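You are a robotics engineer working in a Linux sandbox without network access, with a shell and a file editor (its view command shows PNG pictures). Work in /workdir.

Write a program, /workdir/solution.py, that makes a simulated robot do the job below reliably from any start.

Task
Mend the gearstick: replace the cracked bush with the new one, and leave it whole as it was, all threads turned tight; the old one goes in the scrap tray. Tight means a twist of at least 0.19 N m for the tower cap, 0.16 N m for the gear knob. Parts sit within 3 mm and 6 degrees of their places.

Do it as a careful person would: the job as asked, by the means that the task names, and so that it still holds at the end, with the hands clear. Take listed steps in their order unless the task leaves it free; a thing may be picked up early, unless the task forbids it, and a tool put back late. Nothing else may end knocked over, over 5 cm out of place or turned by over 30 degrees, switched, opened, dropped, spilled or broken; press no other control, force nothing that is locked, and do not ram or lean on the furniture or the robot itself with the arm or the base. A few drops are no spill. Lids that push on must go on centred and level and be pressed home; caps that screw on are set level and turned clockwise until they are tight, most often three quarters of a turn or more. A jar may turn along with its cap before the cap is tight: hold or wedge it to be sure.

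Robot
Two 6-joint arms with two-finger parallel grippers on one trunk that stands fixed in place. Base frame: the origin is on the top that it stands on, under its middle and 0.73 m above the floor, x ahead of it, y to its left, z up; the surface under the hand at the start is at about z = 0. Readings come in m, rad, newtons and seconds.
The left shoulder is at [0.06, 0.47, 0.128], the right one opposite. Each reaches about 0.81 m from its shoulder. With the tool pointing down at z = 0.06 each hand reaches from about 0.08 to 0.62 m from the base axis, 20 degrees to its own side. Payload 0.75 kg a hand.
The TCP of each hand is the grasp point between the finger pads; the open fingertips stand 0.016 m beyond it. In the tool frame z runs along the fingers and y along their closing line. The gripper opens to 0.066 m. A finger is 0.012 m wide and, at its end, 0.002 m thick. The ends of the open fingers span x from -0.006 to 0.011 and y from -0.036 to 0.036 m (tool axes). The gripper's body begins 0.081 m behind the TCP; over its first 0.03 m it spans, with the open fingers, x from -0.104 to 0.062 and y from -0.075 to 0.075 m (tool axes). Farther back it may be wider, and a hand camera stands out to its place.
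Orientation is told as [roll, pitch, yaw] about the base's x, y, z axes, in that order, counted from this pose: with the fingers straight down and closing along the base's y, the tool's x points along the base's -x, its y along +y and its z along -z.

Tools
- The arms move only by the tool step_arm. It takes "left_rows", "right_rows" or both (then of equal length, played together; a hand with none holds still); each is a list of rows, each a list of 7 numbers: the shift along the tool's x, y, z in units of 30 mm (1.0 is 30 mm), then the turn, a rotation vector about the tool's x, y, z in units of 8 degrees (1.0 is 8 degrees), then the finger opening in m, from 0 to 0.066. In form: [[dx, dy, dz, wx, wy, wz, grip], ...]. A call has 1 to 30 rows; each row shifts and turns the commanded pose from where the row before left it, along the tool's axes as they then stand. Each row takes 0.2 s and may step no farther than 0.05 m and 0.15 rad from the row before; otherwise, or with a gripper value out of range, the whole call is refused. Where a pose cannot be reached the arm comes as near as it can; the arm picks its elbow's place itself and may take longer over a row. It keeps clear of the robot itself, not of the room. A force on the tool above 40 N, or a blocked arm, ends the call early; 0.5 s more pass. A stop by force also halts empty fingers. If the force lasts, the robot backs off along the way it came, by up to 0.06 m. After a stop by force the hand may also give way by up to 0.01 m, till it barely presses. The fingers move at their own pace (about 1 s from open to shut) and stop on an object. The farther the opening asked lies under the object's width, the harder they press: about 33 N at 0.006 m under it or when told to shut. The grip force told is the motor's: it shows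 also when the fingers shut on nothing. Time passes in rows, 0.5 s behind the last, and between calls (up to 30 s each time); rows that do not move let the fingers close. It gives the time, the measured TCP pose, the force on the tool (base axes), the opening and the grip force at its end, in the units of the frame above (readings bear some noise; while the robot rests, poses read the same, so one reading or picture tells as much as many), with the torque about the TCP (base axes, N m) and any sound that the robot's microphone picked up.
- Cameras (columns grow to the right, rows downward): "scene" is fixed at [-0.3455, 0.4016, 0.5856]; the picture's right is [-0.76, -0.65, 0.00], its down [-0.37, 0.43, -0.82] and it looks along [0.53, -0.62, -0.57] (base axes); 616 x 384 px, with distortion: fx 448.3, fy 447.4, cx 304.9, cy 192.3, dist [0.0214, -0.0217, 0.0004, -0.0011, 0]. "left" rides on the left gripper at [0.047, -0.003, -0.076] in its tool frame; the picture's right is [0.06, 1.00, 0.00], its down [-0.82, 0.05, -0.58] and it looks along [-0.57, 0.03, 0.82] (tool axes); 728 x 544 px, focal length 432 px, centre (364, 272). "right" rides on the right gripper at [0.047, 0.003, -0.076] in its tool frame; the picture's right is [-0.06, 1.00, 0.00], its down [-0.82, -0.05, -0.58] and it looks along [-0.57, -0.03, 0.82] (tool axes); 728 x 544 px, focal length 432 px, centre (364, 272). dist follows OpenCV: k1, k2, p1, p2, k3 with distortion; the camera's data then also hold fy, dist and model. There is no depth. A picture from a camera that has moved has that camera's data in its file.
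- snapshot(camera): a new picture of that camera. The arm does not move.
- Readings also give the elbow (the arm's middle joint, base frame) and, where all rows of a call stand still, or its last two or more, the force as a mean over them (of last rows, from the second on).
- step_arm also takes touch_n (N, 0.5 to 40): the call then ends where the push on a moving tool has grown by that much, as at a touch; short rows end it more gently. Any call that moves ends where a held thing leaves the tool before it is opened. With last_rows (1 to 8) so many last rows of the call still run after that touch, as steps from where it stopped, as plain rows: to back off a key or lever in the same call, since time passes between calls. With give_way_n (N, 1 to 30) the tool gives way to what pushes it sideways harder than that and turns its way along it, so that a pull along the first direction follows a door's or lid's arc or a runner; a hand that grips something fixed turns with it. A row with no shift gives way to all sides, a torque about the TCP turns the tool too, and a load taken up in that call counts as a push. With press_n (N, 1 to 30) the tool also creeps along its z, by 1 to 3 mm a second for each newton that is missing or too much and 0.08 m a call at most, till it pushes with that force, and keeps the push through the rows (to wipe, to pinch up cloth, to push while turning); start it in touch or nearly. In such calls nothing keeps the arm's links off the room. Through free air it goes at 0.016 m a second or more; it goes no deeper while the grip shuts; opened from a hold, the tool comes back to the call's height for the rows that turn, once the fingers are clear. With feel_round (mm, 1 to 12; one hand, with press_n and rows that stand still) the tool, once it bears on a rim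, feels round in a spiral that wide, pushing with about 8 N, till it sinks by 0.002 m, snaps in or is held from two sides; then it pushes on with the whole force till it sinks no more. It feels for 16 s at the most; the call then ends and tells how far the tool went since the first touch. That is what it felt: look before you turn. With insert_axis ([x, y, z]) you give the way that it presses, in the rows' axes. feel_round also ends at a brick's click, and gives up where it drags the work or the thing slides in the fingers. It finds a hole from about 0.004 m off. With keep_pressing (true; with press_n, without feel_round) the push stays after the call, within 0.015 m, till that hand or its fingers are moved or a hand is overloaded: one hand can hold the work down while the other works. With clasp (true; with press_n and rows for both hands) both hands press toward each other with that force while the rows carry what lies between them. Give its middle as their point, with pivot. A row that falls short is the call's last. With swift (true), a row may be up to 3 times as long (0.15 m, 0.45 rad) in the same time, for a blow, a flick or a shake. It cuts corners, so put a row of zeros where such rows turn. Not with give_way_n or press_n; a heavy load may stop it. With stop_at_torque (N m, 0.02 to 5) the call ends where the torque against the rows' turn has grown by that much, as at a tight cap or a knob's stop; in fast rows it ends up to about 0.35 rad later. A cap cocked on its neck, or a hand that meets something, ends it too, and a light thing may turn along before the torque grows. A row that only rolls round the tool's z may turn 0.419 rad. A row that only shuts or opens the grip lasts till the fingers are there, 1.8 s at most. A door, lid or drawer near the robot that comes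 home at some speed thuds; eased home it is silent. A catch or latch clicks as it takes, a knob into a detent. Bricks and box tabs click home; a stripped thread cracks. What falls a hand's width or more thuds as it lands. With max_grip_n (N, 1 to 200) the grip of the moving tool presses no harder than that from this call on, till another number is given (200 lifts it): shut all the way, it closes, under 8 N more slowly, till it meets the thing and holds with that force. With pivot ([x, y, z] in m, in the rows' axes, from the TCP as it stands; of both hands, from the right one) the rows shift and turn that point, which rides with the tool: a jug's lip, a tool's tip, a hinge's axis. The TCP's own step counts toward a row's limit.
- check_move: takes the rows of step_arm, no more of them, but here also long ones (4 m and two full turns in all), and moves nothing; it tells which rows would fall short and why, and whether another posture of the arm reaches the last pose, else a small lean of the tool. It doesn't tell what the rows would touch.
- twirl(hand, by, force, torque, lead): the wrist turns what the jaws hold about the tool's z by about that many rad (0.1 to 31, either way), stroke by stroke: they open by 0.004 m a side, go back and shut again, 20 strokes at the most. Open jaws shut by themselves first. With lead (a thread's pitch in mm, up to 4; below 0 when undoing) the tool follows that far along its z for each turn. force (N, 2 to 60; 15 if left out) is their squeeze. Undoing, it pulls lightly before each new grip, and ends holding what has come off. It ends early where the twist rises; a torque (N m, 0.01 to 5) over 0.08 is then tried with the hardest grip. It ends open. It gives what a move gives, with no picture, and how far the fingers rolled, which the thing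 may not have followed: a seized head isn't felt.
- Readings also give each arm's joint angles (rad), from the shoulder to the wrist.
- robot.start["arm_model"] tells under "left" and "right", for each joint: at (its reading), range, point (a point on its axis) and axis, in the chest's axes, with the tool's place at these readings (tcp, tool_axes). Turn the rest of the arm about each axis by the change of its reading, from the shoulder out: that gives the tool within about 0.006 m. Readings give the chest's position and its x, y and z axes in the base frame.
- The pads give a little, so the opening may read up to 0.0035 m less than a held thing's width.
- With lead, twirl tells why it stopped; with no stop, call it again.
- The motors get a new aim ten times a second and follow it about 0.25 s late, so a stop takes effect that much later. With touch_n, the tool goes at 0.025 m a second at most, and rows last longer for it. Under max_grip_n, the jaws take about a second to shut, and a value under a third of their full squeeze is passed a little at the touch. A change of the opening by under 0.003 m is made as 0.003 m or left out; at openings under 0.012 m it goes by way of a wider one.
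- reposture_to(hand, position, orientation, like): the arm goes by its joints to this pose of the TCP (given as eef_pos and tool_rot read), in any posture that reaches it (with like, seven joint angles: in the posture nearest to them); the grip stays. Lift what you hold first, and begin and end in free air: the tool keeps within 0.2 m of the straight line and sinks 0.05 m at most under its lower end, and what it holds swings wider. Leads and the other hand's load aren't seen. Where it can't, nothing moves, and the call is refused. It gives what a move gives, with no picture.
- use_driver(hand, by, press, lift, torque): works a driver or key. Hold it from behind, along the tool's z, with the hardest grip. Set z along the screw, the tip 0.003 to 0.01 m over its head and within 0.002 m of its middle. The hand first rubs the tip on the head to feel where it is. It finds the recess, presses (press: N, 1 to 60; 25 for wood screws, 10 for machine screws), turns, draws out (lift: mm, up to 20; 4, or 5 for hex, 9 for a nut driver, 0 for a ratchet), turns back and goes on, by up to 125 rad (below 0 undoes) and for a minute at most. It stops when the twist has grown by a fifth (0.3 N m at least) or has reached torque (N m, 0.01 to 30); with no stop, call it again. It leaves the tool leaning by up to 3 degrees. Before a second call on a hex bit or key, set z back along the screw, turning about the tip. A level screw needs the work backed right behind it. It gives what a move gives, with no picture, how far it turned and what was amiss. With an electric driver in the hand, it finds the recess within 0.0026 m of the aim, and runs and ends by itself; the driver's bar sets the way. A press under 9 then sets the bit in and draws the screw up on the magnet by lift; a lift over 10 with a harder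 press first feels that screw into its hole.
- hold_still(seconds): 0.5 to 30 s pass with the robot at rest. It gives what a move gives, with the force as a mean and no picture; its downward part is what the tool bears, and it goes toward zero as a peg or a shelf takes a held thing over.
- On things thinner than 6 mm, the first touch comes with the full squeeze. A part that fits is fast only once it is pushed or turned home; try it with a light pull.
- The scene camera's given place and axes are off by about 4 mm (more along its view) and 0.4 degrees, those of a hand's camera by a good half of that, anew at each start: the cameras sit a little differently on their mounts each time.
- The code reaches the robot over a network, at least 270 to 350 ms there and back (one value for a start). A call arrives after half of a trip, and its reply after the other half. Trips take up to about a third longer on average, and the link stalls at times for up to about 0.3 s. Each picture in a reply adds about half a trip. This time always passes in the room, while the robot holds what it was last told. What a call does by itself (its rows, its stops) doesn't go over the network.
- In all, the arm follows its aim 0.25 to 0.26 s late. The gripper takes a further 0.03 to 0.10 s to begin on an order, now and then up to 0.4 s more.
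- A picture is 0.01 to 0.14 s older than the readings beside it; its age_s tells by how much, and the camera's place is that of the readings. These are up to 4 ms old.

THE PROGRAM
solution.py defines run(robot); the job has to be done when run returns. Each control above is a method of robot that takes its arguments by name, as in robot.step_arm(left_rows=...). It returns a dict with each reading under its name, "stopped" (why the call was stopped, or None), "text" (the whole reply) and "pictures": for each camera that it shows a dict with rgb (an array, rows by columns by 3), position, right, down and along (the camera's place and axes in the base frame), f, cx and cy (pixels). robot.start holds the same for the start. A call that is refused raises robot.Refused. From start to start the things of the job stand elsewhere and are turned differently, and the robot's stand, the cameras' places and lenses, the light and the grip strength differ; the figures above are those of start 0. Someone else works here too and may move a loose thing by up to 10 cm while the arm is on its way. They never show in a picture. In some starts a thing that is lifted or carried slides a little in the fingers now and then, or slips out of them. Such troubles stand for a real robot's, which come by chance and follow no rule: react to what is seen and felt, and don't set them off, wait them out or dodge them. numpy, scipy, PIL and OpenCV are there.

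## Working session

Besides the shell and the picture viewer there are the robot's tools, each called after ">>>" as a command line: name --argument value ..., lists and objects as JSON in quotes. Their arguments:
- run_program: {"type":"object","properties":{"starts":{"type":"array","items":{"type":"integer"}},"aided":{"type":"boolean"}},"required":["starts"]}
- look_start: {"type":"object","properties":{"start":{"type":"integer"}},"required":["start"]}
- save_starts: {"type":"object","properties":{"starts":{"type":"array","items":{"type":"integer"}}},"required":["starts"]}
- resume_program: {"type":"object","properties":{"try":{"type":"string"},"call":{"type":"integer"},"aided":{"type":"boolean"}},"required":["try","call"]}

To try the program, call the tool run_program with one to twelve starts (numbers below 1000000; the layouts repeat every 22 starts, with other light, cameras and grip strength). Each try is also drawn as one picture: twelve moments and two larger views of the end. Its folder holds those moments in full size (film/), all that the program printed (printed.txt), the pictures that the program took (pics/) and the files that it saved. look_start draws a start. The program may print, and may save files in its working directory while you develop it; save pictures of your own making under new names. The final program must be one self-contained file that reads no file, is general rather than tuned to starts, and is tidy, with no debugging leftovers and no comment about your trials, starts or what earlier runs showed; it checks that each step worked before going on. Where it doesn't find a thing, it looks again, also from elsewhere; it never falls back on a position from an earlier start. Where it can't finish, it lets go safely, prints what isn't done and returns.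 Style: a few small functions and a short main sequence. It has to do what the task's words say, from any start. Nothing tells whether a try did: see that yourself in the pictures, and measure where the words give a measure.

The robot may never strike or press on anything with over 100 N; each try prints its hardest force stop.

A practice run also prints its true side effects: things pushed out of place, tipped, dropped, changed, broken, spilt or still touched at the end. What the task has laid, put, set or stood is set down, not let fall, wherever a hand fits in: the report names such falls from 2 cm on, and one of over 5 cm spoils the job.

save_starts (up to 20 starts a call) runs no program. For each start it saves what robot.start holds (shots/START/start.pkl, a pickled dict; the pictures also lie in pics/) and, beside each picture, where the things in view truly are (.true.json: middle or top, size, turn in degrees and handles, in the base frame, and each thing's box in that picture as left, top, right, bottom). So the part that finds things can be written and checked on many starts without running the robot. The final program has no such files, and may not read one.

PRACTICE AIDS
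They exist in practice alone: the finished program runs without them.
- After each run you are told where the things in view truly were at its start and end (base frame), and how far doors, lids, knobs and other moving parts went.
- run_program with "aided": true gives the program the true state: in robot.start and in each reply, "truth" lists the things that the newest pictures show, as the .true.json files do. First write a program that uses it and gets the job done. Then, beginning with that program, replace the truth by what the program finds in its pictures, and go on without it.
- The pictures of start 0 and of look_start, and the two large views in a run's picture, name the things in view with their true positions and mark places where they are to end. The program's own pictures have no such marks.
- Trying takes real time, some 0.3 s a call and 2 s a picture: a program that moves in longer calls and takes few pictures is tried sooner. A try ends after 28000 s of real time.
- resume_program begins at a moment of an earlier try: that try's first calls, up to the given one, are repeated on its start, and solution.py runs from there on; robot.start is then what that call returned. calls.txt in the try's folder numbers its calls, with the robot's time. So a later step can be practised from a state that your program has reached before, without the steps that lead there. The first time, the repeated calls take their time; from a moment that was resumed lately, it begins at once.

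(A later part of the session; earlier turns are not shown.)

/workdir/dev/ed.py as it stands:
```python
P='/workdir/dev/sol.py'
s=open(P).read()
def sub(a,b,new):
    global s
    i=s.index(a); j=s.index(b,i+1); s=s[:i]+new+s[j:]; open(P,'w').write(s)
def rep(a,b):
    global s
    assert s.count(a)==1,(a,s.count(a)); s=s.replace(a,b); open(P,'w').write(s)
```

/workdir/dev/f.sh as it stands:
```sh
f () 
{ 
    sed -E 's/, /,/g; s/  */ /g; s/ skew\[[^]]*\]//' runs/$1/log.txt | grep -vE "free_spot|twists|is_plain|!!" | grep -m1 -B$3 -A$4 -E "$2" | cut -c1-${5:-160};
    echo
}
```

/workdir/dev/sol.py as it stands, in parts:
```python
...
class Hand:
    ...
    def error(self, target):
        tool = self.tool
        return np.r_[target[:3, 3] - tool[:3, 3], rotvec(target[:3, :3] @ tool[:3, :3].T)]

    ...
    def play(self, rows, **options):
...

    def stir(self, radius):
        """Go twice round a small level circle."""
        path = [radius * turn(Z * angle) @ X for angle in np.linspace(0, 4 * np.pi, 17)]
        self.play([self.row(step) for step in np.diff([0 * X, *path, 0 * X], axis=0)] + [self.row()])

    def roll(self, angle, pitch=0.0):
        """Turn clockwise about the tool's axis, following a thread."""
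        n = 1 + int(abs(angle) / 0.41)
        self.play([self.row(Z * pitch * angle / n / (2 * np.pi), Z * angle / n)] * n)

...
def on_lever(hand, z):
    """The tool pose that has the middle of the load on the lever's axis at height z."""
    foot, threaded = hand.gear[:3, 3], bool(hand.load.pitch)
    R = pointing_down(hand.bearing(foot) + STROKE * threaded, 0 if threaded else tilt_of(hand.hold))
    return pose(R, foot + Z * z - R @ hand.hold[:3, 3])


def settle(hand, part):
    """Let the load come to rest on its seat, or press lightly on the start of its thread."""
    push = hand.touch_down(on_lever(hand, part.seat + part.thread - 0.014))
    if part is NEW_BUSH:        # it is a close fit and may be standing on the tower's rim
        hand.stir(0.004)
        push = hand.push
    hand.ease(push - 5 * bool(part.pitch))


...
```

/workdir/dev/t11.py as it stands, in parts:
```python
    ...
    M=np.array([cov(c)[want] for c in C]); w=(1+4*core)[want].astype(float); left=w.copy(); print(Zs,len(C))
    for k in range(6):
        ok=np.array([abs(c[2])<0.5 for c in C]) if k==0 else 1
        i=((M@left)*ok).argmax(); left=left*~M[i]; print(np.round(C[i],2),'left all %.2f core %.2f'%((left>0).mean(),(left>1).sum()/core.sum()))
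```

>>> resume_program --try "044_start123" --call 409

```text
start 123: the program ran to its end; ended at 627 s after 4 calls; force stops 0; side effects: none; picture: runs/047_start123/film.png
truly, at the start (base frame, m): gearstick middle [0.13, -0.015, 0.031], turned -90.0 degrees; gear lever rod middle [0.13, -0.015, 0.093], turned -90.0 degrees; new bush middle [0.086, 0.247, 0.019], turned 1.0 degrees; lever gaiter middle [0.13, -0.015, 0.113], turned -90.0 degrees; tower cap middle [0.13, -0.015, 0.077], turned -90.0 degrees; gear knob middle [0.13, -0.015, 0.169], turned -90.0 degrees; scrap tray top [0.167, -0.27, 0.004], turned 121.0 degrees; gearstick leaflet middle [0.485, -0.015, 0.133], turned -108.0 degrees; yellow plug middle [0.459, -0.46, 0.007], turned 90.0 degrees; yellow plug middle [0.459, -0.5, 0.007], turned 90.0 degrees; blue plug middle [0.459, -0.52, 0.007], turned 90.0 degrees; yellow test lead middle [0.303, -0.48, 0.003]; blue plug middle [0.459, -0.56, 0.007], turned 90.0 degrees; blue test lead middle [0.303, -0.54, 0.003]; scrap tray middle [0.167, -0.27, 0.018], turned -59.0 degrees; spare parts board middle [0.066, 0.226, 0.005], turned -122.0 degrees
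truly, at the end (base frame, m): gearstick middle [0.13, -0.013, 0.031], turned -89.0 degrees; gear lever rod middle [0.13, -0.013, 0.093], turned -89.0 degrees; new bush middle [0.13, -0.013, 0.07], turned 11.0 degrees; lever gaiter middle [0.179, 0.119, 0.019], turned -54.0 degrees; tower cap middle [0.251, 0.118, 0.023], turned 20.0 degrees; gear knob middle [0.24, 0.044, 0.019], turned -112.0 degrees; cracked bush middle [0.165, -0.25, 0.014], turned -114.0 degrees; scrap tray top [0.167, -0.27, 0.004], turned 121.0 degrees; scrap tray middle [0.167, -0.27, 0.018], turned -59.0 degrees; yellow test lead middle [0.303, -0.48, 0.003]; spare parts board middle [0.066, 0.226, 0.005], turned -122.0 degrees; yellow plug middle [0.459, -0.46, 0.007], turned 90.0 degrees; blue test lead middle [0.303, -0.54, 0.003]; yellow plug middle [0.459, -0.5, 0.007], turned 90.0 degrees; blue plug middle [0.459, -0.52, 0.007], turned 90.0 degrees; gearstick leaflet middle [0.485, -0.015, 0.133], turned -108.0 degrees
start [125.  -15.6  91. ] [-1.1, -7.6, 9.7] 0.0306 605.6 None
felt [126.  -12.8  90.4] [-5.4, 14.2, 13.5] 0.0293 622.6 None
```

>>> resume_program --try "044_start123" --call 514

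```text
start 123: the program ran to its end; ended at 774 s after 4 calls; force stops 0; side effects: none; picture: runs/048_start123/film.png
truly, at the start (base frame, m): gearstick middle [0.13, -0.015, 0.031], turned -90.0 degrees; gear lever rod middle [0.13, -0.015, 0.093], turned -90.0 degrees; new bush middle [0.086, 0.247, 0.019], turned 1.0 degrees; lever gaiter middle [0.13, -0.015, 0.113], turned -90.0 degrees; tower cap middle [0.13, -0.015, 0.077], turned -90.0 degrees; gear knob middle [0.13, -0.015, 0.169], turned -90.0 degrees; scrap tray top [0.167, -0.27, 0.004], turned 121.0 degrees; gearstick leaflet middle [0.485, -0.015, 0.133], turned -108.0 degrees; yellow plug middle [0.459, -0.46, 0.007], turned 90.0 degrees; yellow plug middle [0.459, -0.5, 0.007], turned 90.0 degrees; blue plug middle [0.459, -0.52, 0.007], turned 90.0 degrees; yellow test lead middle [0.303, -0.48, 0.003]; blue plug middle [0.459, -0.56, 0.007], turned 90.0 degrees; blue test lead middle [0.303, -0.54, 0.003]; scrap tray middle [0.167, -0.27, 0.018], turned -59.0 degrees; spare parts board middle [0.066, 0.226, 0.005], turned -122.0 degrees
truly, at the end (base frame, m): gearstick middle [0.13, -0.013, 0.031], turned -89.0 degrees; gear lever rod middle [0.13, -0.013, 0.093], turned -89.0 degrees; new bush middle [0.13, -0.013, 0.064], turned 28.0 degrees; lever gaiter middle [0.179, 0.119, 0.019], turned -54.0 degrees; tower cap middle [0.251, 0.118, 0.023], turned 20.0 degrees; gear knob middle [0.24, 0.044, 0.019], turned -112.0 degrees; cracked bush middle [0.165, -0.25, 0.014], turned -114.0 degrees; scrap tray top [0.167, -0.27, 0.004], turned 121.0 degrees; scrap tray middle [0.167, -0.27, 0.018], turned -59.0 degrees; yellow test lead middle [0.303, -0.48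, 0.003]; spare parts board middle [0.066, 0.226, 0.005], turned -122.0 degrees; yellow plug middle [0.459, -0.46, 0.007], turned 90.0 degrees; blue test lead middle [0.303, -0.54, 0.003]; yellow plug middle [0.459, -0.5, 0.007], turned 90.0 degrees; blue plug middle [0.459, -0.52, 0.007], turned 90.0 degrees; gearstick leaflet middle [0.485, -0.015, 0.133], turned -108.0 degrees
start [125.5 -15.8  87.2] [-1.5, -3.7, 5.2] 0.0304 752.5 None
felt [124.9 -17.6  85.2] [2.3, -2.4, 12.5] 0.0304 769.9 None
```

```bash
cd /workdir; cat > /workdir/solution.py <<'E'
import numpy as np
from scipy.spatial.transform import Rotation
def turn(v): return Rotation.from_rotvec(v).as_matrix()
X,Y,Z=np.eye(3)
def row(shift=(0,0,0),spin=(0,0,0)): return [*np.divide(shift, 0.03).tolist(), *(np.degrees(spin) / 8).tolist(), 0.0]
def run(robot):
    def show(tag, r):
        print(tag, np.round(np.array(r['left_eef_pos'])*1e3,1), r['left_ft_force'], r['left_width'], r['stopped'])
    show('start', robot.start)
    for radius in (0.003,0.005):
        for sign in (1,-1):
            angles=np.linspace(0,2*np.pi,9); path=[0*X]+[radius*turn(Z*a)@X for a in angles]+[0*X]
            rows=[row(turn(-Z*0.13*sign*i)@s,Z*0.13*sign) for i,s in enumerate(np.diff(path,axis=0))]+[row()]
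            show('stir',robot.step_arm(left_rows=rows))
    r = robot.step_arm(left_rows=[[0]*6+[0.05]])
E
```

```text
(no output)
```

>>> resume_program --try "044_start122" --call 444

```text
start 122: the program ran to its end; ended at 706 s after 5 calls; force stops 0; side effects: gl lever is still touched; picture: runs/049_start122/film.png
truly, at the start (base frame, m): gearstick middle [0.13, -0.015, 0.031], turned -90.0 degrees; gear lever rod middle [0.13, -0.015, 0.093], turned -90.0 degrees; new bush middle [0.054, 0.243, 0.019], turned 148.0 degrees; lever gaiter middle [0.13, -0.015, 0.113], turned -90.0 degrees; tower cap middle [0.13, -0.015, 0.077], turned -90.0 degrees; gear knob middle [0.13, -0.015, 0.169], turned -90.0 degrees; scrap tray top [0.153, -0.304, 0.004], turned 129.0 degrees; yellow plug middle [0.459, -0.46, 0.007], turned 90.0 degrees; red plug middle [0.459, 0.47, 0.007], turned 90.0 degrees; yellow plug middle [0.459, -0.5, 0.007], turned 90.0 degrees; green plug middle [0.459, 0.49, 0.007], turned 90.0 degrees; red plug middle [0.459, 0.43, 0.007], turned 90.0 degrees; blue plug middle [0.459, -0.52, 0.007], turned 90.0 degrees; green plug middle [0.459, 0.53, 0.007], turned 90.0 degrees; yellow test lead middle [0.303, -0.48, 0.003]; white plug middle [0.459, 0.55, 0.007], turned 90.0 degrees
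truly, at the end (base frame, m): gearstick middle [0.13, -0.015, 0.031], turned -90.0 degrees; gear lever rod middle [0.131, -0.013, 0.093], turned -88.0 degrees; new bush middle [0.13, -0.014, 0.064], turned -128.0 degrees; tower cap middle [0.149, 0.19, 0.032], turned -27.0 degrees; gear knob middle [0.237, 0.04, 0.019], turned -111.0 degrees; cracked bush middle [0.14, -0.273, 0.014], turned -111.0 degrees; scrap tray top [0.153, -0.304, 0.004], turned 129.0 degrees; spare parts board middle [0.137, 0.239, 0.005], turned -89.0 degrees; scrap tray middle [0.153, -0.304, 0.018], turned -51.0 degrees; yellow test lead middle [0.303, -0.48, 0.003]; yellow plug middle [0.459, -0.46, 0.007], turned 90.0 degrees; blue test lead middle [0.303, -0.54, 0.003]; gearstick leaflet middle [0.496, -0.123, 0.133], turned -88.0 degrees; yellow plug middle [0.459, -0.5, 0.007], turned 90.0 degrees; blue plug middle [0.459, -0.52, 0.007], turned 90.0 degrees; blue plug middle [0.459, -0.56, 0.007], turned 90.0 degrees
start [132.8  -8.8  86.1] [0.5, -2.6, 12.6] 0.0304 None
stir [134.7  -7.6  79. ] [-1.2, 6.5, 2.8] 0.0304 None
stir [133.9  -6.7  79.2] [-0.8, 7.1, 3.3] 0.0304 None
stir [134.2  -7.4  79.1] [-1.0, 8.2, 2.6] 0.0304 None
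stir [133.9  -6.9  79.3] [0.4, -0.9, 5.2] 0.0304 None
```

>>> resume_program --try "044_start123" --call 409

```text
start 123: the program ran to its end; ended at 619 s after 5 calls; force stops 0; side effects: gl lever is still touched; picture: runs/050_start123/film.png
truly, at the start (base frame, m): gearstick middle [0.13, -0.015, 0.031], turned -90.0 degrees; gear lever rod middle [0.13, -0.015, 0.093], turned -90.0 degrees; new bush middle [0.086, 0.247, 0.019], turned 1.0 degrees; lever gaiter middle [0.13, -0.015, 0.113], turned -90.0 degrees; tower cap middle [0.13, -0.015, 0.077], turned -90.0 degrees; gear knob middle [0.13, -0.015, 0.169], turned -90.0 degrees; scrap tray top [0.167, -0.27, 0.004], turned 121.0 degrees; gearstick leaflet middle [0.485, -0.015, 0.133], turned -108.0 degrees; yellow plug middle [0.459, -0.46, 0.007], turned 90.0 degrees; yellow plug middle [0.459, -0.5, 0.007], turned 90.0 degrees; blue plug middle [0.459, -0.52, 0.007], turned 90.0 degrees; yellow test lead middle [0.303, -0.48, 0.003]; blue plug middle [0.459, -0.56, 0.007], turned 90.0 degrees; blue test lead middle [0.303, -0.54, 0.003]; scrap tray middle [0.167, -0.27, 0.018], turned -59.0 degrees; spare parts board middle [0.066, 0.226, 0.005], turned -122.0 degrees
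truly, at the end (base frame, m): gearstick middle [0.128, -0.012, 0.031], turned -91.0 degrees; gear lever rod middle [0.129, -0.009, 0.093], turned -91.0 degrees; new bush middle [0.128, -0.011, 0.064], turned 14.0 degrees; lever gaiter middle [0.179, 0.119, 0.019], turned -54.0 degrees; gear knob middle [0.24, 0.044, 0.019], turned -112.0 degrees; cracked bush middle [0.165, -0.25, 0.014], turned -114.0 degrees; scrap tray top [0.167, -0.27, 0.004], turned 121.0 degrees; spare parts board middle [0.066, 0.226, 0.005], turned -122.0 degrees; scrap tray middle [0.167, -0.27, 0.018], turned -59.0 degrees; yellow test lead middle [0.303, -0.48, 0.003]; yellow plug middle [0.459, -0.46, 0.007], turned 90.0 degrees; blue test lead middle [0.303, -0.54, 0.003]; yellow plug middle [0.459, -0.5, 0.007], turned 90.0 degrees; blue plug middle [0.459, -0.52, 0.007], turned 90.0 degrees; gearstick leaflet middle [0.485, -0.015, 0.133], turned -108.0 degrees
start [125.  -15.6  91. ] [-1.1, -7.6, 9.7] 0.0306 None
stir [127.9 -14.6  90.8] [-0.1, -2.1, 8.5] 0.0304 None
stir [125.  -12.9  90.5] [-1.5, 0.7, 8.8] 0.0304 None
stir [128.7 -14.1  90.6] [1.1, -5.1, 10.9] 0.0304 None
stir [122.8 -11.6  87.1] [-2.4, -7.7, 10.7] 0.0304 None
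```

```bash
cd /workdir; for d in runs/038* runs/043* runs/044*; do grep -A7 "lower_onto_lever new bush" $d/log.txt | grep -E "touch_down" | sed -E 's/.*touch_down [0-9]+ to ([0-9]+) l p\[[^ ]* [^ ]* ([^ ]*)\].*/\1 \2/' | awk '{printf "%.1f ", $2-$1-14}'; done; echo; cd dev;  PYTHONPATH=. python3 - <<'E'
from ed import *
sub('    def stir(self, radius):','    def roll(self','''    def stir(self, radius, angle):
        """Go round a small level circle while turning by this angle."""
        path = [radius * turn(Z * around) @ X for around in np.linspace(0, 2 * np.pi, 9)]
        steps, spin = np.diff([0 * X, *path, 0 * X], axis=0), Z * angle / 10
        self.play([self.row(turn(-spin * i) @ step, spin) for i, step in enumerate(steps)] + [self.row()])

''')
rep('''        hand.stir(0.004)
        push = hand.push
''','''        for k in range(6):
            if hand.error(on_lever(hand, part.seat))[2] < -0.0025:
                hand.stir(0.003 + 0.001 * (k // 2), 1.3 * (-1) ** k)
                push = hand.push
''')
rep("turn(Z * around) @ X for around in","turn(Z * phase) @ X for phase in")
E
cd ..; . dev/f.sh; f 044_start124 "MISHAP stopped" 3 32 170
```

```text
7.2 7.5 2.8 -0.5 -0.3 7.0 5.1 0.2 0.3 -1.6 -0.9 5.5 -0.3 6.5 0.7 -0.6 7.7 1.1 5.6 7.2 6.7 0.0 4.7 -1.1 6.4 -1.1 3.8 1.0 -0.3 -0.3 1.4 1.0 
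 728 1147 choose wrist60 lean0 short0
 730 1150 find_part gear knob [295.7 58.4 22.5] ax[-0.5 -1.7 88.3] 
 735 1162 grasp l p[295.4 58.4 32.7] w36.0 Fz4 Mz-0.06 q7 1.04
 736 1164 MISHAP stopped in row 3 (left hand): the held thing left the tool; the commanded pose is now the measured one
 736 1164 let_go left
 740 1171 put_on gear knob
 742 1175 locate sc0.71 c0.95 g[177.4 46.2] yaw2.6 sag-5.0 
 742 1175 height_on_lever gear knob None sc0.21 
 744 1179 find_part gear knob [271.4 89.2 21.5] ax[-40.8 44.2 17.2] 
 744 1179 pick_up gear knob left
 746 1183 choose wrist91 lean0 short0
 751 1191 find_part gear knob [274.6 80.4 20.3] ax[-42.7 42.6 16.7] 
 752 1191 choose wrist16 lean37 short0
 756 1203 find_part gear knob [277.9 79.7 22.6] ax[-41.9 42.8 17.7] 
 761 1216 grasp l p[280.7 76.8 28.5] w36.5 Fz0 Mz0.08 q7 0.21
 763 1218 check_hold [-1.6 -0.1 8.3] tilt110.0 sc0.76 c0.93 l p[280.0 77.8 66.4] w36.5 Fz-6 Mz-0.07 q7 0.23 
 763 1218 set_down left
 764 1218 choose wrist-18 lean26 short0
 779 1243 touch_down 8 to 7 l p[268.2 154.7 26.8] w36.5 Fz12 Mz-0.02 q7 -0.24 | 55.5/-1(-1,3) 52.6/-3 50.8/2 48.0/3 46.3/3 42.3/2 39.2/2 35.9/3 32.8/4 29.8/3 27.0/3 26.8/
 787 1255 find_part gear knob [268.6 161.3 20.0] ax[-9.5 70.6 16.7] 
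 787 1255 pick_up gear knob left
 789 1258 choose wrist-4 lean0 short0
 793 1265 find_part gear knob [271.7 154.7 20.2] ax[-11.1 69.4 17.1] 
 794 1265 choose wrist-22 lean-37 short0
 798 1275 find_part gear knob [276.8 157.8 20.1] ax[-10.7 69.4 17.3] 
 804 1290 grasp l p[276.9 160.3 25.9] w36.3 Fz3 Mz-0.09 q7 -1.87
 806 1292 check_hold [-0.9 -0.0 8.2] tilt35.6 sc0.78 c0.93 l p[275.9 161.1 62.9] w36.3 Fz-6 Mz0.04 q7 -1.48 
 806 1292 set_down left
 807 1292 choose wrist-0 lean36 short0
 826 1322 touch_down 8 to 6 l p[298.3 64.2 27.9] w36.3 Fz11 Mz-0.07 q7 -0.01 | 54.2/-1 49.9/-2 50.4/-3 47.5/-0 43.8/0 43.8/-0 44.4/-1 43.1/0 34.7/-2 34.2/-3 32.4/1 31.9/1
 834 1331 MISHAP the left hand did not get where it was sent
 834 1331 let_go left
 838 1338 put_on gear knob
 841 1342 locate sc0.71 g[177.0 46.2] yaw2.6 sag-5.1 
 841 1342 height_on_lever gear knob None sc0.21 
 843 1345 find_part gear knob [290.0 80.5 24.8] ax[0.4 -0.0 89.6] 
```

```bash
cd /workdir; dev/mk; cp dev/sol.py dev/sol_v051.py
```

```text
(no output)
```

>>> run_program --starts '[220,221,222,223,224,225,226,227,228,229,230,231]'

```text
start 220: the program ran to its end; ended at 1592 s after 1080 calls; force stops 0; side effects: none; picture: runs/051_start220/film.png
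truly, at the start (base frame, m): gearstick middle [0.18, -0.015, 0.031], turned -90.0 degrees; gear lever rod middle [0.18, -0.015, 0.093], turned -90.0 degrees; new bush middle [0.116, 0.21, 0.019], turned -60.0 degrees; lever gaiter middle [0.18, -0.015, 0.113], turned -90.0 degrees; tower cap middle [0.18, -0.015, 0.077], turned -90.0 degrees; gear knob middle [0.18, -0.015, 0.169], turned -90.0 degrees; scrap tray top [0.156, -0.307, 0.004], turned 64.0 degrees; yellow test lead middle [0.353, -0.48, 0.003]; blue test lead middle [0.353, -0.54, 0.003]; yellow plug middle [0.509, -0.46, 0.007], turned 90.0 degrees; yellow plug middle [0.509, -0.5, 0.007], turned 90.0 degrees; blue plug middle [0.509, -0.52, 0.007], turned 90.0 degrees; blue plug middle [0.509, -0.56, 0.007], turned 90.0 degrees; gearstick leaflet middle [0.549, -0.11, 0.133], turned -78.0 degrees; scrap tray middle [0.156, -0.307, 0.018], turned -116.0 degrees; spare parts board middle [0.176, 0.254, 0.005], turned -69.0 degrees
truly, at the end (base frame, m): gearstick middle [0.181, -0.012, 0.031], turned -89.0 degrees; gear lever rod middle [0.181, -0.012, 0.093], turned -91.0 degrees; lever gaiter middle [0.18, -0.012, 0.113], turned -51.0 degrees; tower cap middle [0.181, -0.012, 0.077], turned 136.0 degrees; gear knob middle [0.181, -0.012, 0.169], turned 23.0 degrees; cracked bush middle [0.166, -0.282, 0.014], turned -103.0 degrees; scrap tray top [0.156, -0.307, 0.004], turned 64.0 degrees; spare parts board middle [0.176, 0.254, 0.005], turned -69.0 degrees; red test lead middle [0.353, 0.45, 0.003]; scrap tray middle [0.156, -0.307, 0.018], turned -116.0 degrees; yellow test lead middle [0.353, -0.48, 0.003]; blue test lead middle [0.353, -0.54, 0.003]; yellow plug middle [0.509, -0.46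, 0.007], turned 90.0 degrees; yellow plug middle [0.509, -0.5, 0.007], turned 90.0 degrees; blue plug middle [0.509, -0.52, 0.007], turned 90.0 degrees; gearstick leaflet middle [0.549, -0.11, 0.133], turned -78.0 degrees
Trouble (put on the gaiter): stopped in row 2 (left hand): the held thing left the tool; the commanded pose is now the measured one
Trouble (put on the gaiter): the right hand has met something
The gearstick is mended.

start 221: the program ran to its end; ended at 1326 s after 931 calls; force stops 0; side effects: none; picture: runs/051_start221/film.png
truly, at the start (base frame, m): gearstick middle [0.18, 0.035, 0.031], turned -90.0 degrees; gear lever rod middle [0.18, 0.035, 0.093], turned -90.0 degrees; new bush middle [0.17, 0.272, 0.019], turned 97.0 degrees; lever gaiter middle [0.18, 0.035, 0.113], turned -90.0 degrees; tower cap middle [0.18, 0.035, 0.077], turned -90.0 degrees; gear knob middle [0.18, 0.035, 0.169], turned -90.0 degrees; scrap tray top [0.192, -0.195, 0.004], turned 119.0 degrees; gearstick leaflet middle [0.519, 0.127, 0.133], turned -75.0 degrees; scrap tray middle [0.192, -0.195, 0.018], turned -61.0 degrees; spare parts board middle [0.138, 0.259, 0.005], turned -69.0 degrees; yellow test lead middle [0.353, -0.43, 0.003]; yellow plug middle [0.509, -0.41, 0.007], turned 90.0 degrees; yellow plug middle [0.509, -0.45, 0.007], turned 90.0 degrees; blue test lead middle [0.353, -0.49, 0.003]; blue plug middle [0.509, -0.47, 0.007], turned 90.0 degrees; blue plug middle [0.509, -0.51, 0.007], turned 90.0 degrees
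truly, at the end (base frame, m): gearstick middle [0.179, 0.037, 0.031], turned -90.0 degrees; gear lever rod middle [0.179, 0.037, 0.093], turned -92.0 degrees; lever gaiter middle [0.179, 0.037, 0.113], turned -92.0 degrees; tower cap middle [0.179, 0.037, 0.077], turned 128.0 degrees; gear knob middle [0.179, 0.037, 0.169], turned 8.0 degrees; cracked bush middle [0.179, -0.183, 0.014], turned -105.0 degrees; scrap tray top [0.192, -0.195, 0.004], turned 119.0 degrees; yellow test lead middle [0.353, -0.43, 0.003]; spare parts board middle [0.138, 0.259, 0.005], turned -69.0 degrees; scrap tray middle [0.192, -0.195, 0.018], turned -61.0 degrees; blue test lead middle [0.353, -0.49, 0.003]; yellow plug middle [0.509, -0.41, 0.007], turned 90.0 degrees; yellow plug middle [0.509, -0.45, 0.007], turned 90.0 degrees; gearstick leaflet middle [0.519, 0.127, 0.133], turned -75.0 degrees; blue plug middle [0.509, -0.47, 0.007], turned 90.0 degrees; blue plug middle [0.509, -0.51, 0.007], turned 90.0 degrees
The gearstick is mended.

start 222: the program ran to its end; ended at 1494 s after 1063 calls; force stops 0; side effects: none; picture: runs/051_start222/film.png
truly, at the start (base frame, m): gearstick middle [0.18, -0.015, 0.031], turned -90.0 degrees; new bush middle [0.217, 0.126, 0.016], turned 93.0 degrees; lever gaiter middle [0.18, -0.015, 0.113], turned -90.0 degrees; tower cap middle [0.18, -0.015, 0.077], turned -90.0 degrees; gear knob middle [0.18, -0.015, 0.169], turned -90.0 degrees; scrap tray top [0.106, -0.28, 0.004], turned 99.0 degrees; red test lead middle [0.353, 0.45, 0.003]; yellow test lead middle [0.353, -0.48, 0.003]; green test lead middle [0.353, 0.51, 0.003]; blue test lead middle [0.353, -0.54, 0.003]; red plug middle [0.509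, 0.47, 0.007], turned 90.0 degrees; yellow plug middle [0.509, -0.46, 0.007], turned 90.0 degrees; green plug middle [0.509, 0.49, 0.007], turned 90.0 degrees; yellow plug middle [0.509, -0.5, 0.007], turned 90.0 degrees; white test lead middle [0.353, 0.57, 0.003]; red plug middle [0.509, 0.43, 0.007], turned 90.0 degrees
truly, at the end (base frame, m): gearstick middle [0.182, -0.011, 0.031], turned -87.0 degrees; gear lever rod middle [0.182, -0.011, 0.093], turned -89.0 degrees; lever gaiter middle [0.182, -0.01, 0.113], turned -91.0 degrees; tower cap middle [0.182, -0.011, 0.077], turned 136.0 degrees; gear knob middle [0.182, -0.011, 0.169], turned 30.0 degrees; cracked bush middle [0.115, -0.248, 0.014], turned -87.0 degrees; scrap tray top [0.106, -0.28, 0.004], turned 99.0 degrees; red test lead middle [0.353, 0.45, 0.003]; yellow test lead middle [0.353, -0.48, 0.003]; scrap tray middle [0.106, -0.28, 0.018], turned -81.0 degrees; spare parts board middle [0.129, 0.208, 0.005], turned -68.0 degrees; blue test lead middle [0.353, -0.54, 0.003]; white test lead middle [0.353, 0.57, 0.003]; yellow plug middle [0.509, -0.46, 0.007], turned 90.0 degrees; green plug middle [0.509, 0.49, 0.007], turned 90.0 degrees; yellow plug middle [0.509, -0.5, 0.007], turned 90.0 degrees
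Trouble (put on the new bush): the new bush has slid in the fingers
The gearstick is mended.

start 223: the program ran to its end; ended at 1496 s after 1034 calls; force stops 0; side effects: none; picture: runs/051_start223/film.png
truly, at the start (base frame, m): gearstick middle [0.13, 0.035, 0.031], turned -90.0 degrees; new bush middle [0.018, 0.206, 0.019], turned -70.0 degrees; lever gaiter middle [0.13, 0.035, 0.113], turned -90.0 degrees; tower cap middle [0.13, 0.035, 0.077], turned -90.0 degrees; gear knob middle [0.13, 0.035, 0.169], turned -90.0 degrees; scrap tray top [0.028, -0.192, 0.004], turned 77.0 degrees; gearstick leaflet middle [0.485, 0.107, 0.133], turned -74.0 degrees; spare parts board middle [0.114, 0.256, 0.005], turned -89.0 degrees; yellow test lead middle [0.303, -0.43, 0.003]; scrap tray middle [0.028, -0.192, 0.018], turned -103.0 degrees; yellow plug middle [0.459, -0.41, 0.007], turned 90.0 degrees; yellow plug middle [0.459, -0.45, 0.007], turned 90.0 degrees; blue test lead middle [0.303, -0.49, 0.003]; blue plug middle [0.459, -0.47, 0.007], turned 90.0 degrees; red plug middle [0.459, 0.48, 0.007], turned 90.0 degrees; red test lead middle [0.303, 0.5, 0.003]
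truly, at the end (base frame, m): gearstick middle [0.126, 0.043, 0.031], turned -93.0 degrees; gear lever rod middle [0.126, 0.043, 0.093], turned -95.0 degrees; lever gaiter middle [0.126, 0.043, 0.113], turned -96.0 degrees; tower cap middle [0.126, 0.043, 0.077], turned 16.0 degrees; gear knob middle [0.126, 0.043, 0.169], turned 19.0 degrees; cracked bush middle [0.034, -0.168, 0.014], turned -83.0 degrees; scrap tray top [0.028, -0.192, 0.004], turned 77.0 degrees; yellow test lead middle [0.303, -0.43, 0.003]; red test lead middle [0.303, 0.5, 0.003]; blue test lead middle [0.303, -0.49, 0.003]; yellow plug middle [0.459, -0.41, 0.007], turned 90.0 degrees; spare parts board middle [0.114, 0.256, 0.005], turned -89.0 degrees; yellow plug middle [0.459, -0.45, 0.007], turned 90.0 degrees; blue plug middle [0.459, -0.47, 0.007], turned 90.0 degrees; green test lead middle [0.303, 0.56, 0.003]; gearstick leaflet middle [0.49, 0.108, 0.133], turned -75.0 degrees
Trouble (put on the tower cap): the tower cap is not as it was seen
The gearstick is mended.

start 224: the program ran to its end; ended at 1262 s after 893 calls; force stops 0; side effects: none; picture: runs/051_start224/film.png
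truly, at the start (base frame, m): gearstick middle [0.18, 0.035, 0.031], turned -90.0 degrees; new bush middle [0.107, 0.165, 0.015], turned -35.0 degrees; lever gaiter middle [0.18, 0.035, 0.113], turned -90.0 degrees; tower cap middle [0.18, 0.035, 0.077], turned -90.0 degrees; gear knob middle [0.18, 0.035, 0.169], turned -90.0 degrees; scrap tray top [0.146, -0.264, 0.004], turned 95.0 degrees; gearstick leaflet middle [0.565, -0.017, 0.133], turned -107.0 degrees; scrap tray middle [0.146, -0.264, 0.018], turned -85.0 degrees; spare parts board middle [0.199, 0.273, 0.005], turned -77.0 degrees; yellow test lead middle [0.353, -0.43, 0.003]; yellow plug middle [0.509, -0.41, 0.007], turned 90.0 degrees; blue test lead middle [0.353, -0.49, 0.003]; yellow plug middle [0.509, -0.45, 0.007], turned 90.0 degrees
truly, at the end (base frame, m): gearstick middle [0.179, 0.038, 0.031], turned -90.0 degrees; gear lever rod middle [0.179, 0.038, 0.093], turned -92.0 degrees; lever gaiter middle [0.179, 0.038, 0.113], turned -96.0 degrees; tower cap middle [0.179, 0.038, 0.077], turned 136.0 degrees; gear knob middle [0.179, 0.038, 0.169], turned 26.0 degrees; cracked bush middle [0.152, -0.23, 0.014], turned -93.0 degrees; scrap tray top [0.146, -0.264, 0.004], turned 95.0 degrees; spare parts board middle [0.199, 0.273, 0.005], turned -77.0 degrees; yellow test lead middle [0.353, -0.43, 0.003]; scrap tray middle [0.146, -0.264, 0.018], turned -85.0 degrees; blue test lead middle [0.353, -0.49, 0.003]; red test lead middle [0.353, 0.5, 0.003]; yellow plug middle [0.509, -0.41, 0.007], turned 90.0 degrees; yellow plug middle [0.509, -0.45, 0.007], turned 90.0 degrees; blue plug middle [0.509, -0.47, 0.007], turned 90.0 degrees; red plug middle [0.509, 0.48, 0.007], turned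 90.0 degrees
The gearstick is mended.

start 225: the program ran to its end; ended at 1352 s after 927 calls; force stops 0; side effects: none; picture: runs/051_start225/film.png
truly, at the start (base frame, m): gearstick middle [0.18, 0.035, 0.031], turned -90.0 degrees; new bush middle [0.047, 0.193, 0.01], turned -48.0 degrees; lever gaiter middle [0.18, 0.035, 0.113], turned -90.0 degrees; tower cap middle [0.18, 0.035, 0.077], turned -90.0 degrees; gear knob middle [0.18, 0.035, 0.169], turned -90.0 degrees; scrap tray top [0.14, -0.181, 0.004], turned 105.0 degrees; gearstick leaflet middle [0.542, -0.066, 0.133], turned -88.0 degrees; spare parts board middle [0.187, 0.26, 0.005], turned -116.0 degrees; scrap tray middle [0.14, -0.181, 0.018], turned -75.0 degrees; yellow test lead middle [0.353, -0.43, 0.003]; yellow plug middle [0.509, -0.41, 0.007], turned 90.0 degrees; red test lead middle [0.353, 0.5, 0.003]; yellow plug middle [0.509, -0.45, 0.007], turned 90.0 degrees; blue test lead middle [0.353, -0.49, 0.003]
truly, at the end (base frame, m): gearstick middle [0.181, 0.04, 0.031], turned -89.0 degrees; gear lever rod middle [0.181, 0.04, 0.093], turned -91.0 degrees; lever gaiter middle [0.181, 0.04, 0.113], turned -86.0 degrees; tower cap middle [0.181, 0.04, 0.077], turned 149.0 degrees; gear knob middle [0.181, 0.04, 0.169], turned -46.0 degrees; cracked bush middle [0.136, -0.164, 0.014], turned -90.0 degrees; scrap tray top [0.14, -0.181, 0.004], turned 105.0 degrees; spare parts board middle [0.187, 0.26, 0.005], turned -116.0 degrees; yellow test lead middle [0.353, -0.43, 0.003]; red test lead middle [0.353, 0.5, 0.003]; blue test lead middle [0.353, -0.49, 0.003]; scrap tray middle [0.14, -0.181, 0.018], turned -75.0 degrees; yellow plug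 middle [0.509, -0.41, 0.007], turned 90.0 degrees; green test lead middle [0.353, 0.56, 0.003]; yellow plug middle [0.509, -0.45, 0.007], turned 90.0 degrees; red plug middle [0.509, 0.48, 0.007], turned 90.0 degrees
The gearstick is mended.

start 226: the program ran to its end; ended at 1585 s after 1079 calls; force stops 0; side effects: none; picture: runs/051_start226/film.png
truly, at the start (base frame, m): gearstick middle [0.18, -0.015, 0.031], turned -90.0 degrees; gear lever rod middle [0.18, -0.015, 0.093], turned -90.0 degrees; new bush middle [0.064, 0.175, 0.016], turned -88.0 degrees; lever gaiter middle [0.18, -0.015, 0.113], turned -90.0 degrees; tower cap middle [0.18, -0.015, 0.077], turned -90.0 degrees; gear knob middle [0.18, -0.015, 0.169], turned -90.0 degrees; gearstick leaflet middle [0.527, -0.027, 0.133], turned -85.0 degrees; scrap tray middle [0.199, -0.296, 0.018], turned -109.0 degrees; spare parts board middle [0.14, 0.268, 0.005], turned -65.0 degrees; yellow test lead middle [0.353, -0.48, 0.003]; red test lead middle [0.353, 0.45, 0.003]
truly, at the end (base frame, m): gearstick middle [0.182, -0.008, 0.031], turned -87.0 degrees; gear lever rod middle [0.182, -0.008, 0.093], turned -89.0 degrees; lever gaiter middle [0.182, -0.008, 0.113], turned 110.0 degrees; tower cap middle [0.182, -0.008, 0.077], turned 15.0 degrees; gear knob middle [0.182, -0.008, 0.169], turned 8.0 degrees; cracked bush middle [0.217, -0.269, 0.014], turned -116.0 degrees; scrap tray top [0.199, -0.296, 0.004], turned 71.0 degrees; scrap tray middle [0.199, -0.296, 0.018], turned -109.0 degrees; red test lead middle [0.353, 0.45, 0.003]; spare parts board middle [0.14, 0.268, 0.005], turned -65.0 degrees; yellow test lead middle [0.353, -0.48, 0.003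]; blue test lead middle [0.353, -0.54, 0.003]; yellow plug middle [0.509, -0.46, 0.007], turned 90.0 degrees; yellow plug middle [0.509, -0.5, 0.007], turned 90.0 degrees; blue plug middle [0.509, -0.52, 0.007], turned 90.0 degrees; blue plug middle [0.509, -0.56, 0.007], turned 90.0 degrees
Trouble (put on the new bush): the new bush is not as it was seen
Trouble (put on the gaiter): the gaiter is not on its seat
The gearstick is mended.

start 227: the program ran to its end; ended at 1340 s after 938 calls; force stops 0; side effects: none; picture: runs/051_start227/film.png
truly, at the start (base frame, m): gearstick middle [0.18, -0.015, 0.031], turned -90.0 degrees; gear lever rod middle [0.18, -0.015, 0.093], turned -90.0 degrees; new bush middle [0.185, 0.155, 0.019], turned 116.0 degrees; lever gaiter middle [0.18, -0.015, 0.113], turned -90.0 degrees; tower cap middle [0.18, -0.015, 0.077], turned -90.0 degrees; gear knob middle [0.18, -0.015, 0.169], turned -90.0 degrees; scrap tray top [0.097, -0.251, 0.004], turned 107.0 degrees; gearstick leaflet middle [0.538, 0.079, 0.133], turned -104.0 degrees; spare parts board middle [0.162, 0.219, 0.005], turned -109.0 degrees; scrap tray middle [0.097, -0.251, 0.018], turned -73.0 degrees; yellow test lead middle [0.353, -0.48, 0.003]; yellow plug middle [0.509, -0.46, 0.007], turned 90.0 degrees; blue test lead middle [0.353, -0.54, 0.003]; yellow plug middle [0.509, -0.5, 0.007], turned 90.0 degrees; blue plug middle [0.509, -0.52, 0.007], turned 90.0 degrees; blue plug middle [0.509, -0.56, 0.007], turned 90.0 degrees
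truly, at the end (base frame, m): gearstick middle [0.18, -0.013, 0.031], turned -89.0 degrees; gear lever rod middle [0.18, -0.013, 0.093], turned -91.0 degrees; lever gaiter middle [0.179, -0.013, 0.113], turned -98.0 degrees; tower cap middle [0.18, -0.013, 0.077], turned 134.0 degrees; gear knob middle [0.18, -0.013, 0.169], turned -103.0 degrees; cracked bush middle [0.096, -0.217, 0.014], turned -88.0 degrees; scrap tray top [0.097, -0.251, 0.004], turned 107.0 degrees; red test lead middle [0.353, 0.45, 0.003]; yellow test lead middle [0.353, -0.48, 0.003]; spare parts board middle [0.162, 0.219, 0.005], turned -109.0 degrees; green test lead middle [0.353, 0.51, 0.003]; scrap tray middle [0.097, -0.251, 0.018], turned -73.0 degrees; blue test lead middle [0.353, -0.54, 0.003]; red plug middle [0.509, 0.43, 0.007], turned 90.0 degrees; yellow plug middle [0.509, -0.46, 0.007], turned 90.0 degrees; white test lead middle [0.353, 0.57, 0.003]
The gearstick is mended.

start 228: the program ran to its end; ended at 1461 s after 1040 calls; force stops 0; side effects: none; picture: runs/051_start228/film.png
truly, at the start (base frame, m): gearstick middle [0.13, -0.015, 0.031], turned -90.0 degrees; new bush middle [0.164, 0.094, 0.016], turned -7.0 degrees; lever gaiter middle [0.13, -0.015, 0.113], turned -90.0 degrees; tower cap middle [0.13, -0.015, 0.077], turned -90.0 degrees; gear knob middle [0.13, -0.015, 0.169], turned -90.0 degrees; scrap tray top [0.047, -0.214, 0.004], turned 95.0 degrees; red plug middle [0.459, 0.47, 0.007], turned 90.0 degrees; green plug middle [0.459, 0.49, 0.007], turned 90.0 degrees; red plug middle [0.459, 0.43, 0.007], turned 90.0 degrees; green plug middle [0.459, 0.53, 0.007], turned 90.0 degrees; white plug middle [0.459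, 0.55, 0.007], turned 90.0 degrees; red test lead middle [0.303, 0.45, 0.003]; green test lead middle [0.303, 0.51, 0.003]; yellow plug middle [0.459, -0.46, 0.007], turned 90.0 degrees; white plug middle [0.459, 0.59, 0.007], turned 90.0 degrees; white test lead middle [0.303, 0.57, 0.003]
truly, at the end (base frame, m): gearstick middle [0.132, -0.012, 0.031], turned -88.0 degrees; gear lever rod middle [0.132, -0.012, 0.093], turned -90.0 degrees; lever gaiter middle [0.132, -0.011, 0.113], turned -93.0 degrees; tower cap middle [0.132, -0.012, 0.077], turned 132.0 degrees; gear knob middle [0.132, -0.012, 0.169], turned 27.0 degrees; cracked bush middle [0.044, -0.184, 0.014], turned -80.0 degrees; scrap tray top [0.047, -0.214, 0.004], turned 95.0 degrees; red test lead middle [0.303, 0.45, 0.003]; yellow test lead middle [0.303, -0.48, 0.003]; green test lead middle [0.303, 0.51, 0.003]; spare parts board middle [0.133, 0.223, 0.005], turned -101.0 degrees; red plug middle [0.459, 0.43, 0.007], turned 90.0 degrees; yellow plug middle [0.459, -0.46, 0.007], turned 90.0 degrees; blue test lead middle [0.303, -0.54, 0.003]; red plug middle [0.459, 0.47, 0.007], turned 90.0 degrees; green plug middle [0.459, 0.49, 0.007], turned 90.0 degrees
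The gearstick is mended.

start 229: the program ran to its end; ended at 1399 s after 970 calls; force stops 0; side effects: none; picture: runs/051_start229/film.png
truly, at the start (base frame, m): gearstick middle [0.13, -0.015, 0.031], turned -90.0 degrees; gear lever rod middle [0.13, -0.015, 0.093], turned -90.0 degrees; new bush middle [0.161, 0.2, 0.019], turned 136.0 degrees; lever gaiter middle [0.13, -0.015, 0.113], turned -90.0 degrees; tower cap middle [0.13, -0.015, 0.077], turned -90.0 degrees; gear knob middle [0.13, -0.015, 0.169], turned -90.0 degrees; scrap tray top [0.147, -0.249, 0.004], turned 122.0 degrees; gearstick leaflet middle [0.48, 0.043, 0.133], turned -98.0 degrees; yellow plug middle [0.459, -0.46, 0.007], turned 90.0 degrees; yellow plug middle [0.459, -0.5, 0.007], turned 90.0 degrees; blue plug middle [0.459, -0.52, 0.007], turned 90.0 degrees; yellow test lead middle [0.303, -0.48, 0.003]; blue plug middle [0.459, -0.56, 0.007], turned 90.0 degrees; blue test lead middle [0.303, -0.54, 0.003]; spare parts board middle [0.105, 0.22, 0.005], turned -100.0 degrees; scrap tray middle [0.147, -0.249, 0.018], turned -58.0 degrees
truly, at the end (base frame, m): gearstick middle [0.13, -0.015, 0.031], turned -90.0 degrees; gear lever rod middle [0.13, -0.015, 0.093], turned -92.0 degrees; lever gaiter middle [0.13, -0.015, 0.113], turned -90.0 degrees; tower cap middle [0.13, -0.015, 0.077], turned 139.0 degrees; gear knob middle [0.13, -0.015, 0.169], turned -6.0 degrees; cracked bush middle [0.138, -0.224, 0.014], turned -96.0 degrees; scrap tray top [0.147, -0.249, 0.004], turned 122.0 degrees; red test lead middle [0.303, 0.45, 0.003]; yellow test lead middle [0.303, -0.48, 0.003]; scrap tray middle [0.147, -0.249, 0.018], turned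 -58.0 degrees; green test lead middle [0.303, 0.51, 0.003]; red plug middle [0.459, 0.43, 0.007], turned 90.0 degrees; yellow plug middle [0.459, -0.46, 0.007], turned 90.0 degrees; blue test lead middle [0.303, -0.54, 0.003]; spare parts board middle [0.105, 0.22, 0.005], turned -100.0 degrees; red plug middle [0.459, 0.47, 0.007], turned 90.0 degrees
The gearstick is mended.

start 230: the program ran to its end; ended at 1353 s after 971 calls; force stops 0; side effects: none; picture: runs/051_start230/film.png
truly, at the start (base frame, m): gearstick middle [0.13, -0.015, 0.031], turned -90.0 degrees; new bush middle [-0.022, 0.25, 0.019], turned 139.0 degrees; lever gaiter middle [0.13, -0.015, 0.113], turned -90.0 degrees; tower cap middle [0.13, -0.015, 0.077], turned -90.0 degrees; gear knob middle [0.13, -0.015, 0.169], turned -90.0 degrees; gearstick leaflet middle [0.485, -0.073, 0.133], turned -87.0 degrees; scrap tray middle [0.119, -0.275, 0.018], turned -102.0 degrees; spare parts board middle [0.038, 0.212, 0.005], turned -78.0 degrees; yellow test lead middle [0.303, -0.48, 0.003]; yellow plug middle [0.459, -0.46, 0.007], turned 90.0 degrees; blue test lead middle [0.303, -0.54, 0.003]
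truly, at the end (base frame, m): gearstick middle [0.129, -0.013, 0.031], turned -90.0 degrees; gear lever rod middle [0.129, -0.013, 0.093], turned -92.0 degrees; lever gaiter middle [0.129, -0.012, 0.113], turned -90.0 degrees; tower cap middle [0.129, -0.013, 0.077], turned -149.0 degrees; gear knob middle [0.129, -0.013, 0.169], turned 24.0 degrees; cracked bush middle [0.127, -0.24, 0.014], turned -96.0 degrees; scrap tray top [0.119, -0.275, 0.004], turned 78.0 degrees; red test lead middle [0.303, 0.45, 0.003]; yellow test lead middle [0.303, -0.48, 0.003]; scrap tray middle [0.119, -0.275, 0.018], turned -102.0 degrees; green test lead middle [0.303, 0.51, 0.003]; red plug middle [0.459, 0.43, 0.007], turned 90.0 degrees; yellow plug middle [0.459, -0.46, 0.007], turned 90.0 degrees; blue test lead middle [0.303, -0.54, 0.003]; red plug middle [0.459, 0.47, 0.007], turned 90.0 degrees; green plug middle [0.459, 0.49, 0.007], turned 90.0 degrees
Trouble (put on the gaiter): stopped in row 4 (left hand): the held thing left the tool; the commanded pose is now the measured one
The gearstick is mended.

start 231: the program ran to its end; ended at 1904 s after 1262 calls; force stops 0; side effects: none; picture: runs/051_start231/film.png
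truly, at the start (base frame, m): gearstick middle [0.18, 0.035, 0.031], turned -90.0 degrees; gear lever rod middle [0.18, 0.035, 0.093], turned -90.0 degrees; new bush middle [0.045, 0.147, 0.01], turned 35.0 degrees; lever gaiter middle [0.18, 0.035, 0.113], turned -90.0 degrees; tower cap middle [0.18, 0.035, 0.077], turned -90.0 degrees; gear knob middle [0.18, 0.035, 0.169], turned -90.0 degrees; scrap tray top [0.055, -0.24, 0.004], turned 110.0 degrees; gearstick leaflet middle [0.55, 0.048, 0.133], turned -106.0 degrees; spare parts board middle [0.195, 0.254, 0.005], turned -89.0 degrees; scrap tray middle [0.055, -0.24, 0.018], turned -70.0 degrees; yellow test lead middle [0.353, -0.43, 0.003]; yellow plug middle [0.509, -0.41, 0.007], turned 90.0 degrees; blue test lead middle [0.353, -0.49, 0.003]
truly, at the end (base frame, m): gearstick middle [0.177, 0.041, 0.031], turned -92.0 degrees; gear lever rod middle [0.177, 0.041, 0.093], turned -93.0 degrees; lever gaiter middle [0.177, 0.042, 0.113], turned -178.0 degrees; tower cap middle [0.177, 0.041, 0.077], turned 48.0 degrees; gear knob middle [0.177, 0.041, 0.169], turned 25.0 degrees; cracked bush middle [0.057, -0.205, 0.014], turned -77.0 degrees; scrap tray top [0.055, -0.24, 0.004], turned 110.0 degrees; yellow test lead middle [0.353, -0.43, 0.003]; spare parts board middle [0.195, 0.254, 0.005], turned -89.0 degrees; blue test lead middle [0.353, -0.49, 0.003]; red test lead middle [0.353, 0.5, 0.003]; yellow plug middle [0.509, -0.41, 0.007], turned 90.0 degrees; green test lead middle [0.353, 0.56, 0.003]; yellow plug middle [0.509, -0.45, 0.007], turned 90.0 degrees; scrap tray middle [0.055, -0.24, 0.018], turned -70.0 degrees; blue plug middle [0.509, -0.47, 0.007], turned 90.0 degrees
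Trouble (put on the tower cap): the tower cap does not go over the lever
Trouble (put on the tower cap): the tower cap does not go over the lever
Trouble (put on the gaiter): the gaiter does not sit squarely in the fingers
The gearstick is mended.
```

```bash
cd /workdir; . dev/f.sh; grep -B9 -A0 "MISHAP the tower cap does not" runs/051_start231/log.txt | sed -E 's/, /,/g; s/  */ /g; s/ skew\[[^]]*\]//' | grep -E "check_hold|locate|slide|MISHAP|grasp" | cut -c1-200; echo; grep -A200 "put_on gaiter" runs/051_start231/log.txt | sed -E 's/, /,/g; s/  */ /g; s/ skew\[[^]]*\]//' | grep -E "find_part|check_hold|MISHAP|touch_down" | head -30 | cut -c1-130
```

```text
 464 739 grasp l p[242.7 250.9 41.4] w51.6 Fz0 Mz-0.06 q7 -0.43
 466 741 check_hold [-1.4 0.1 11.4] tilt-0.2 sc0.68 c0.66 l p[241.0 253.1 79.8] w51.6 Fz-6 Mz-0.07 q7 -0.43 
 471 753 check_hold [-1.5 0.1 11.6] tilt-0.5 sc0.76 c0.80 l p[178.2 34.2 214.2] w51.6 Fz-1 Mz0.09 q7 2.88 
 472 753 locate sc0.68 g[177.0 37.6] yaw2.1 sag-7.2 
 485 773 slide False to 146 l p[176.0 38.0 157.7] w51.6 Fz-4 Mz0.10 q7 2.88 | 200.0/2 197.7/-4 195.0/3 190.4/3 184.9/1 180.4/3 174.5/3 171.6/3 166.8/3 160.5/3 157.7/9
 485 773 MISHAP the tower cap does not go over the lever
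 571 910 grasp l p[237.8 264.2 41.1] w51.6 Fz-1 Mz0.01 q7 -0.18
 573 911 check_hold [-0.7 0.1 11.5] tilt-0.9 sc0.64 c0.75 l p[238.1 265.5 78.5] w51.6 Fz-6 Mz-0.02 q7 -0.18 
 578 923 check_hold [-0.8 0.1 11.6] tilt-1.1 sc0.74 c0.80 l p[177.8 35.0 216.7] w51.6 Fz4 Mz-0.10 q7 2.88 
 579 923 locate sc0.66 g[176.6 37.7] yaw1.9 sag-6.9 
 594 945 slide False to 146 l p[175.8 39.6 158.1] w51.6 Fz-2 Mz0.01 q7 2.88 | 199.6/2 195.6/2 190.3/2 183.7/2 180.2/3 174.7/2 168.5/-1 164.9/3 157.9/1 157.9/4 157.7/9
 594 945 MISHAP the tower cap does not go over the lever

 797 1232 find_part gaiter [179.8 219.7 26.7] ax[1.3 -1.5 88.0] 
 803 1241 find_part gaiter [179.2 212.3 27.4] ax[0.3 -0.9 89.0] 
 808 1250 find_part gaiter [180.1 211.5 27.3] ax[-0.5 -1.6 88.3] 
 819 1269 check_hold [2.7 -0.1 4.0] tilt16.3 sc0.82 c0.85 l p[182.3 211.1 66.7] w32.1 Fz-5 Mz-0.09 q7 0.25 
 834 1292 touch_down 8 to 2 l p[242.4 257.0 27.8] w32.1 Fz11 Mz0.03 q7 -0.13 | 52.8/-2w32 49.5/2w32 46.8/3w32 44.4/3w32 40.6/3w32 
 841 1302 find_part gaiter [237.2 271.4 28.1] ax[1.1 -0.5 88.8] 
 846 1310 find_part gaiter [238.7 264.0 27.0] ax[0.5 -0.9 88.9] 
 851 1318 find_part gaiter [239.3 263.1 26.2] ax[-0.2 -1.6 88.4] 
 858 1332 check_hold [-3.3 -0.1 5.9] tilt17.0 sc0.93 c0.86 l p[239.9 263.3 66.8] w32.1 Fz-6 Mz-0.06 q7 0.05 
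 872 1356 touch_down 6 to 6 l p[177.2 207.7 31.9] w31.9 Fz10 Mz-0.02 q7 -1.05 | 54.1/4w32 50.8/4w32 48.7/4w32 44.7/3w32 42.1/3w32 
 879 1367 find_part gaiter [179.6 217.3 27.4] ax[5.6 -2.2 84.0] 
 884 1375 find_part gaiter [177.7 210.2 27.4] ax[0.3 -1.0 89.0] 
 889 1383 find_part gaiter [178.4 209.3 27.0] ax[-0.3 -1.5 88.4] 
 895 1396 check_hold [-1.2 -0.3 0.9] tilt16.3 sc0.76 c0.86 l p[178.6 207.5 67.0] w36.7 Fz-4 Mz-0.01 q7 0.27 
 912 1421 touch_down 7 to 1 l p[239.9 252.3 20.9] w36.7 Fz10 Mz-0.08 q7 -0.12 | 51.4/2w37 48.4/3w37 45.0/2w37 42.0/3w37 39.6/4w37 
 919 1431 find_part gaiter [237.8 263.0 27.9] ax[1.1 -0.5 88.8] 
 925 1440 find_part gaiter [238.9 255.4 26.6] ax[0.5 -1.0 88.9] 
 931 1450 find_part gaiter [239.2 253.8 26.0] ax[-0.4 -1.4 88.6] 
 938 1464 check_hold [-2.5 -0.0 7.9] tilt16.9 sc0.86 c0.85 l p[241.2 253.0 68.3] w31.9 Fz-4 Mz-0.01 q7 -0.12 
 953 1487 touch_down 5 to 7 l p[175.6 207.8 33.6] w31.9 Fz8 Mz-0.03 q7 0.44 | 58.9/3w32 56.0/4w32 53.5/3w32 50.7/3w32 47.0/3w32 44
 957 1493 MISHAP the gaiter does not sit squarely in the fingers
 962 1501 find_part gaiter [177.1 217.7 27.0] ax[5.4 -2.1 84.1] 
 968 1510 find_part gaiter [175.3 210.7 27.7] ax[0.3 -0.9 89.1] 
 973 1518 find_part gaiter [174.9 209.7 27.7] ax[0.1 -0.7 89.2] 
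 979 1531 check_hold [-2.0 -0.1 -1.9] tilt-0.3 sc0.92 c0.89 l p[175.6 212.2 66.3] w36.5 Fz-6 Mz-0.05 q7 -0.14 
 984 1540 check_hold [-2.0 -0.1 -1.9] tilt-0.4 sc0.94 c0.93 l p[175.1 41.1 197.4] w36.5 Fz3 Mz0.07 q7 0.02 
1003 1566 touch_down 6 to 97 l p[174.0 41.4 114.8] w43.2 Fz9 Mz-0.06 q7 0.02 | 124.3/3w43 121.4/4w43 118.7/3w43 115.3/3w43 114.8/9
1012 1578 find_part gear knob [288.1 94.4 18.2] ax[0.2 1.3 88.7] 
1019 1589 find_part gear knob [288.2 85.6 20.7] ax[-0.8 0.0 89.2] 
1022 1593 find_part gear knob [288.1 84.6 20.4] ax[-0.8 0.6 89.0] 
```

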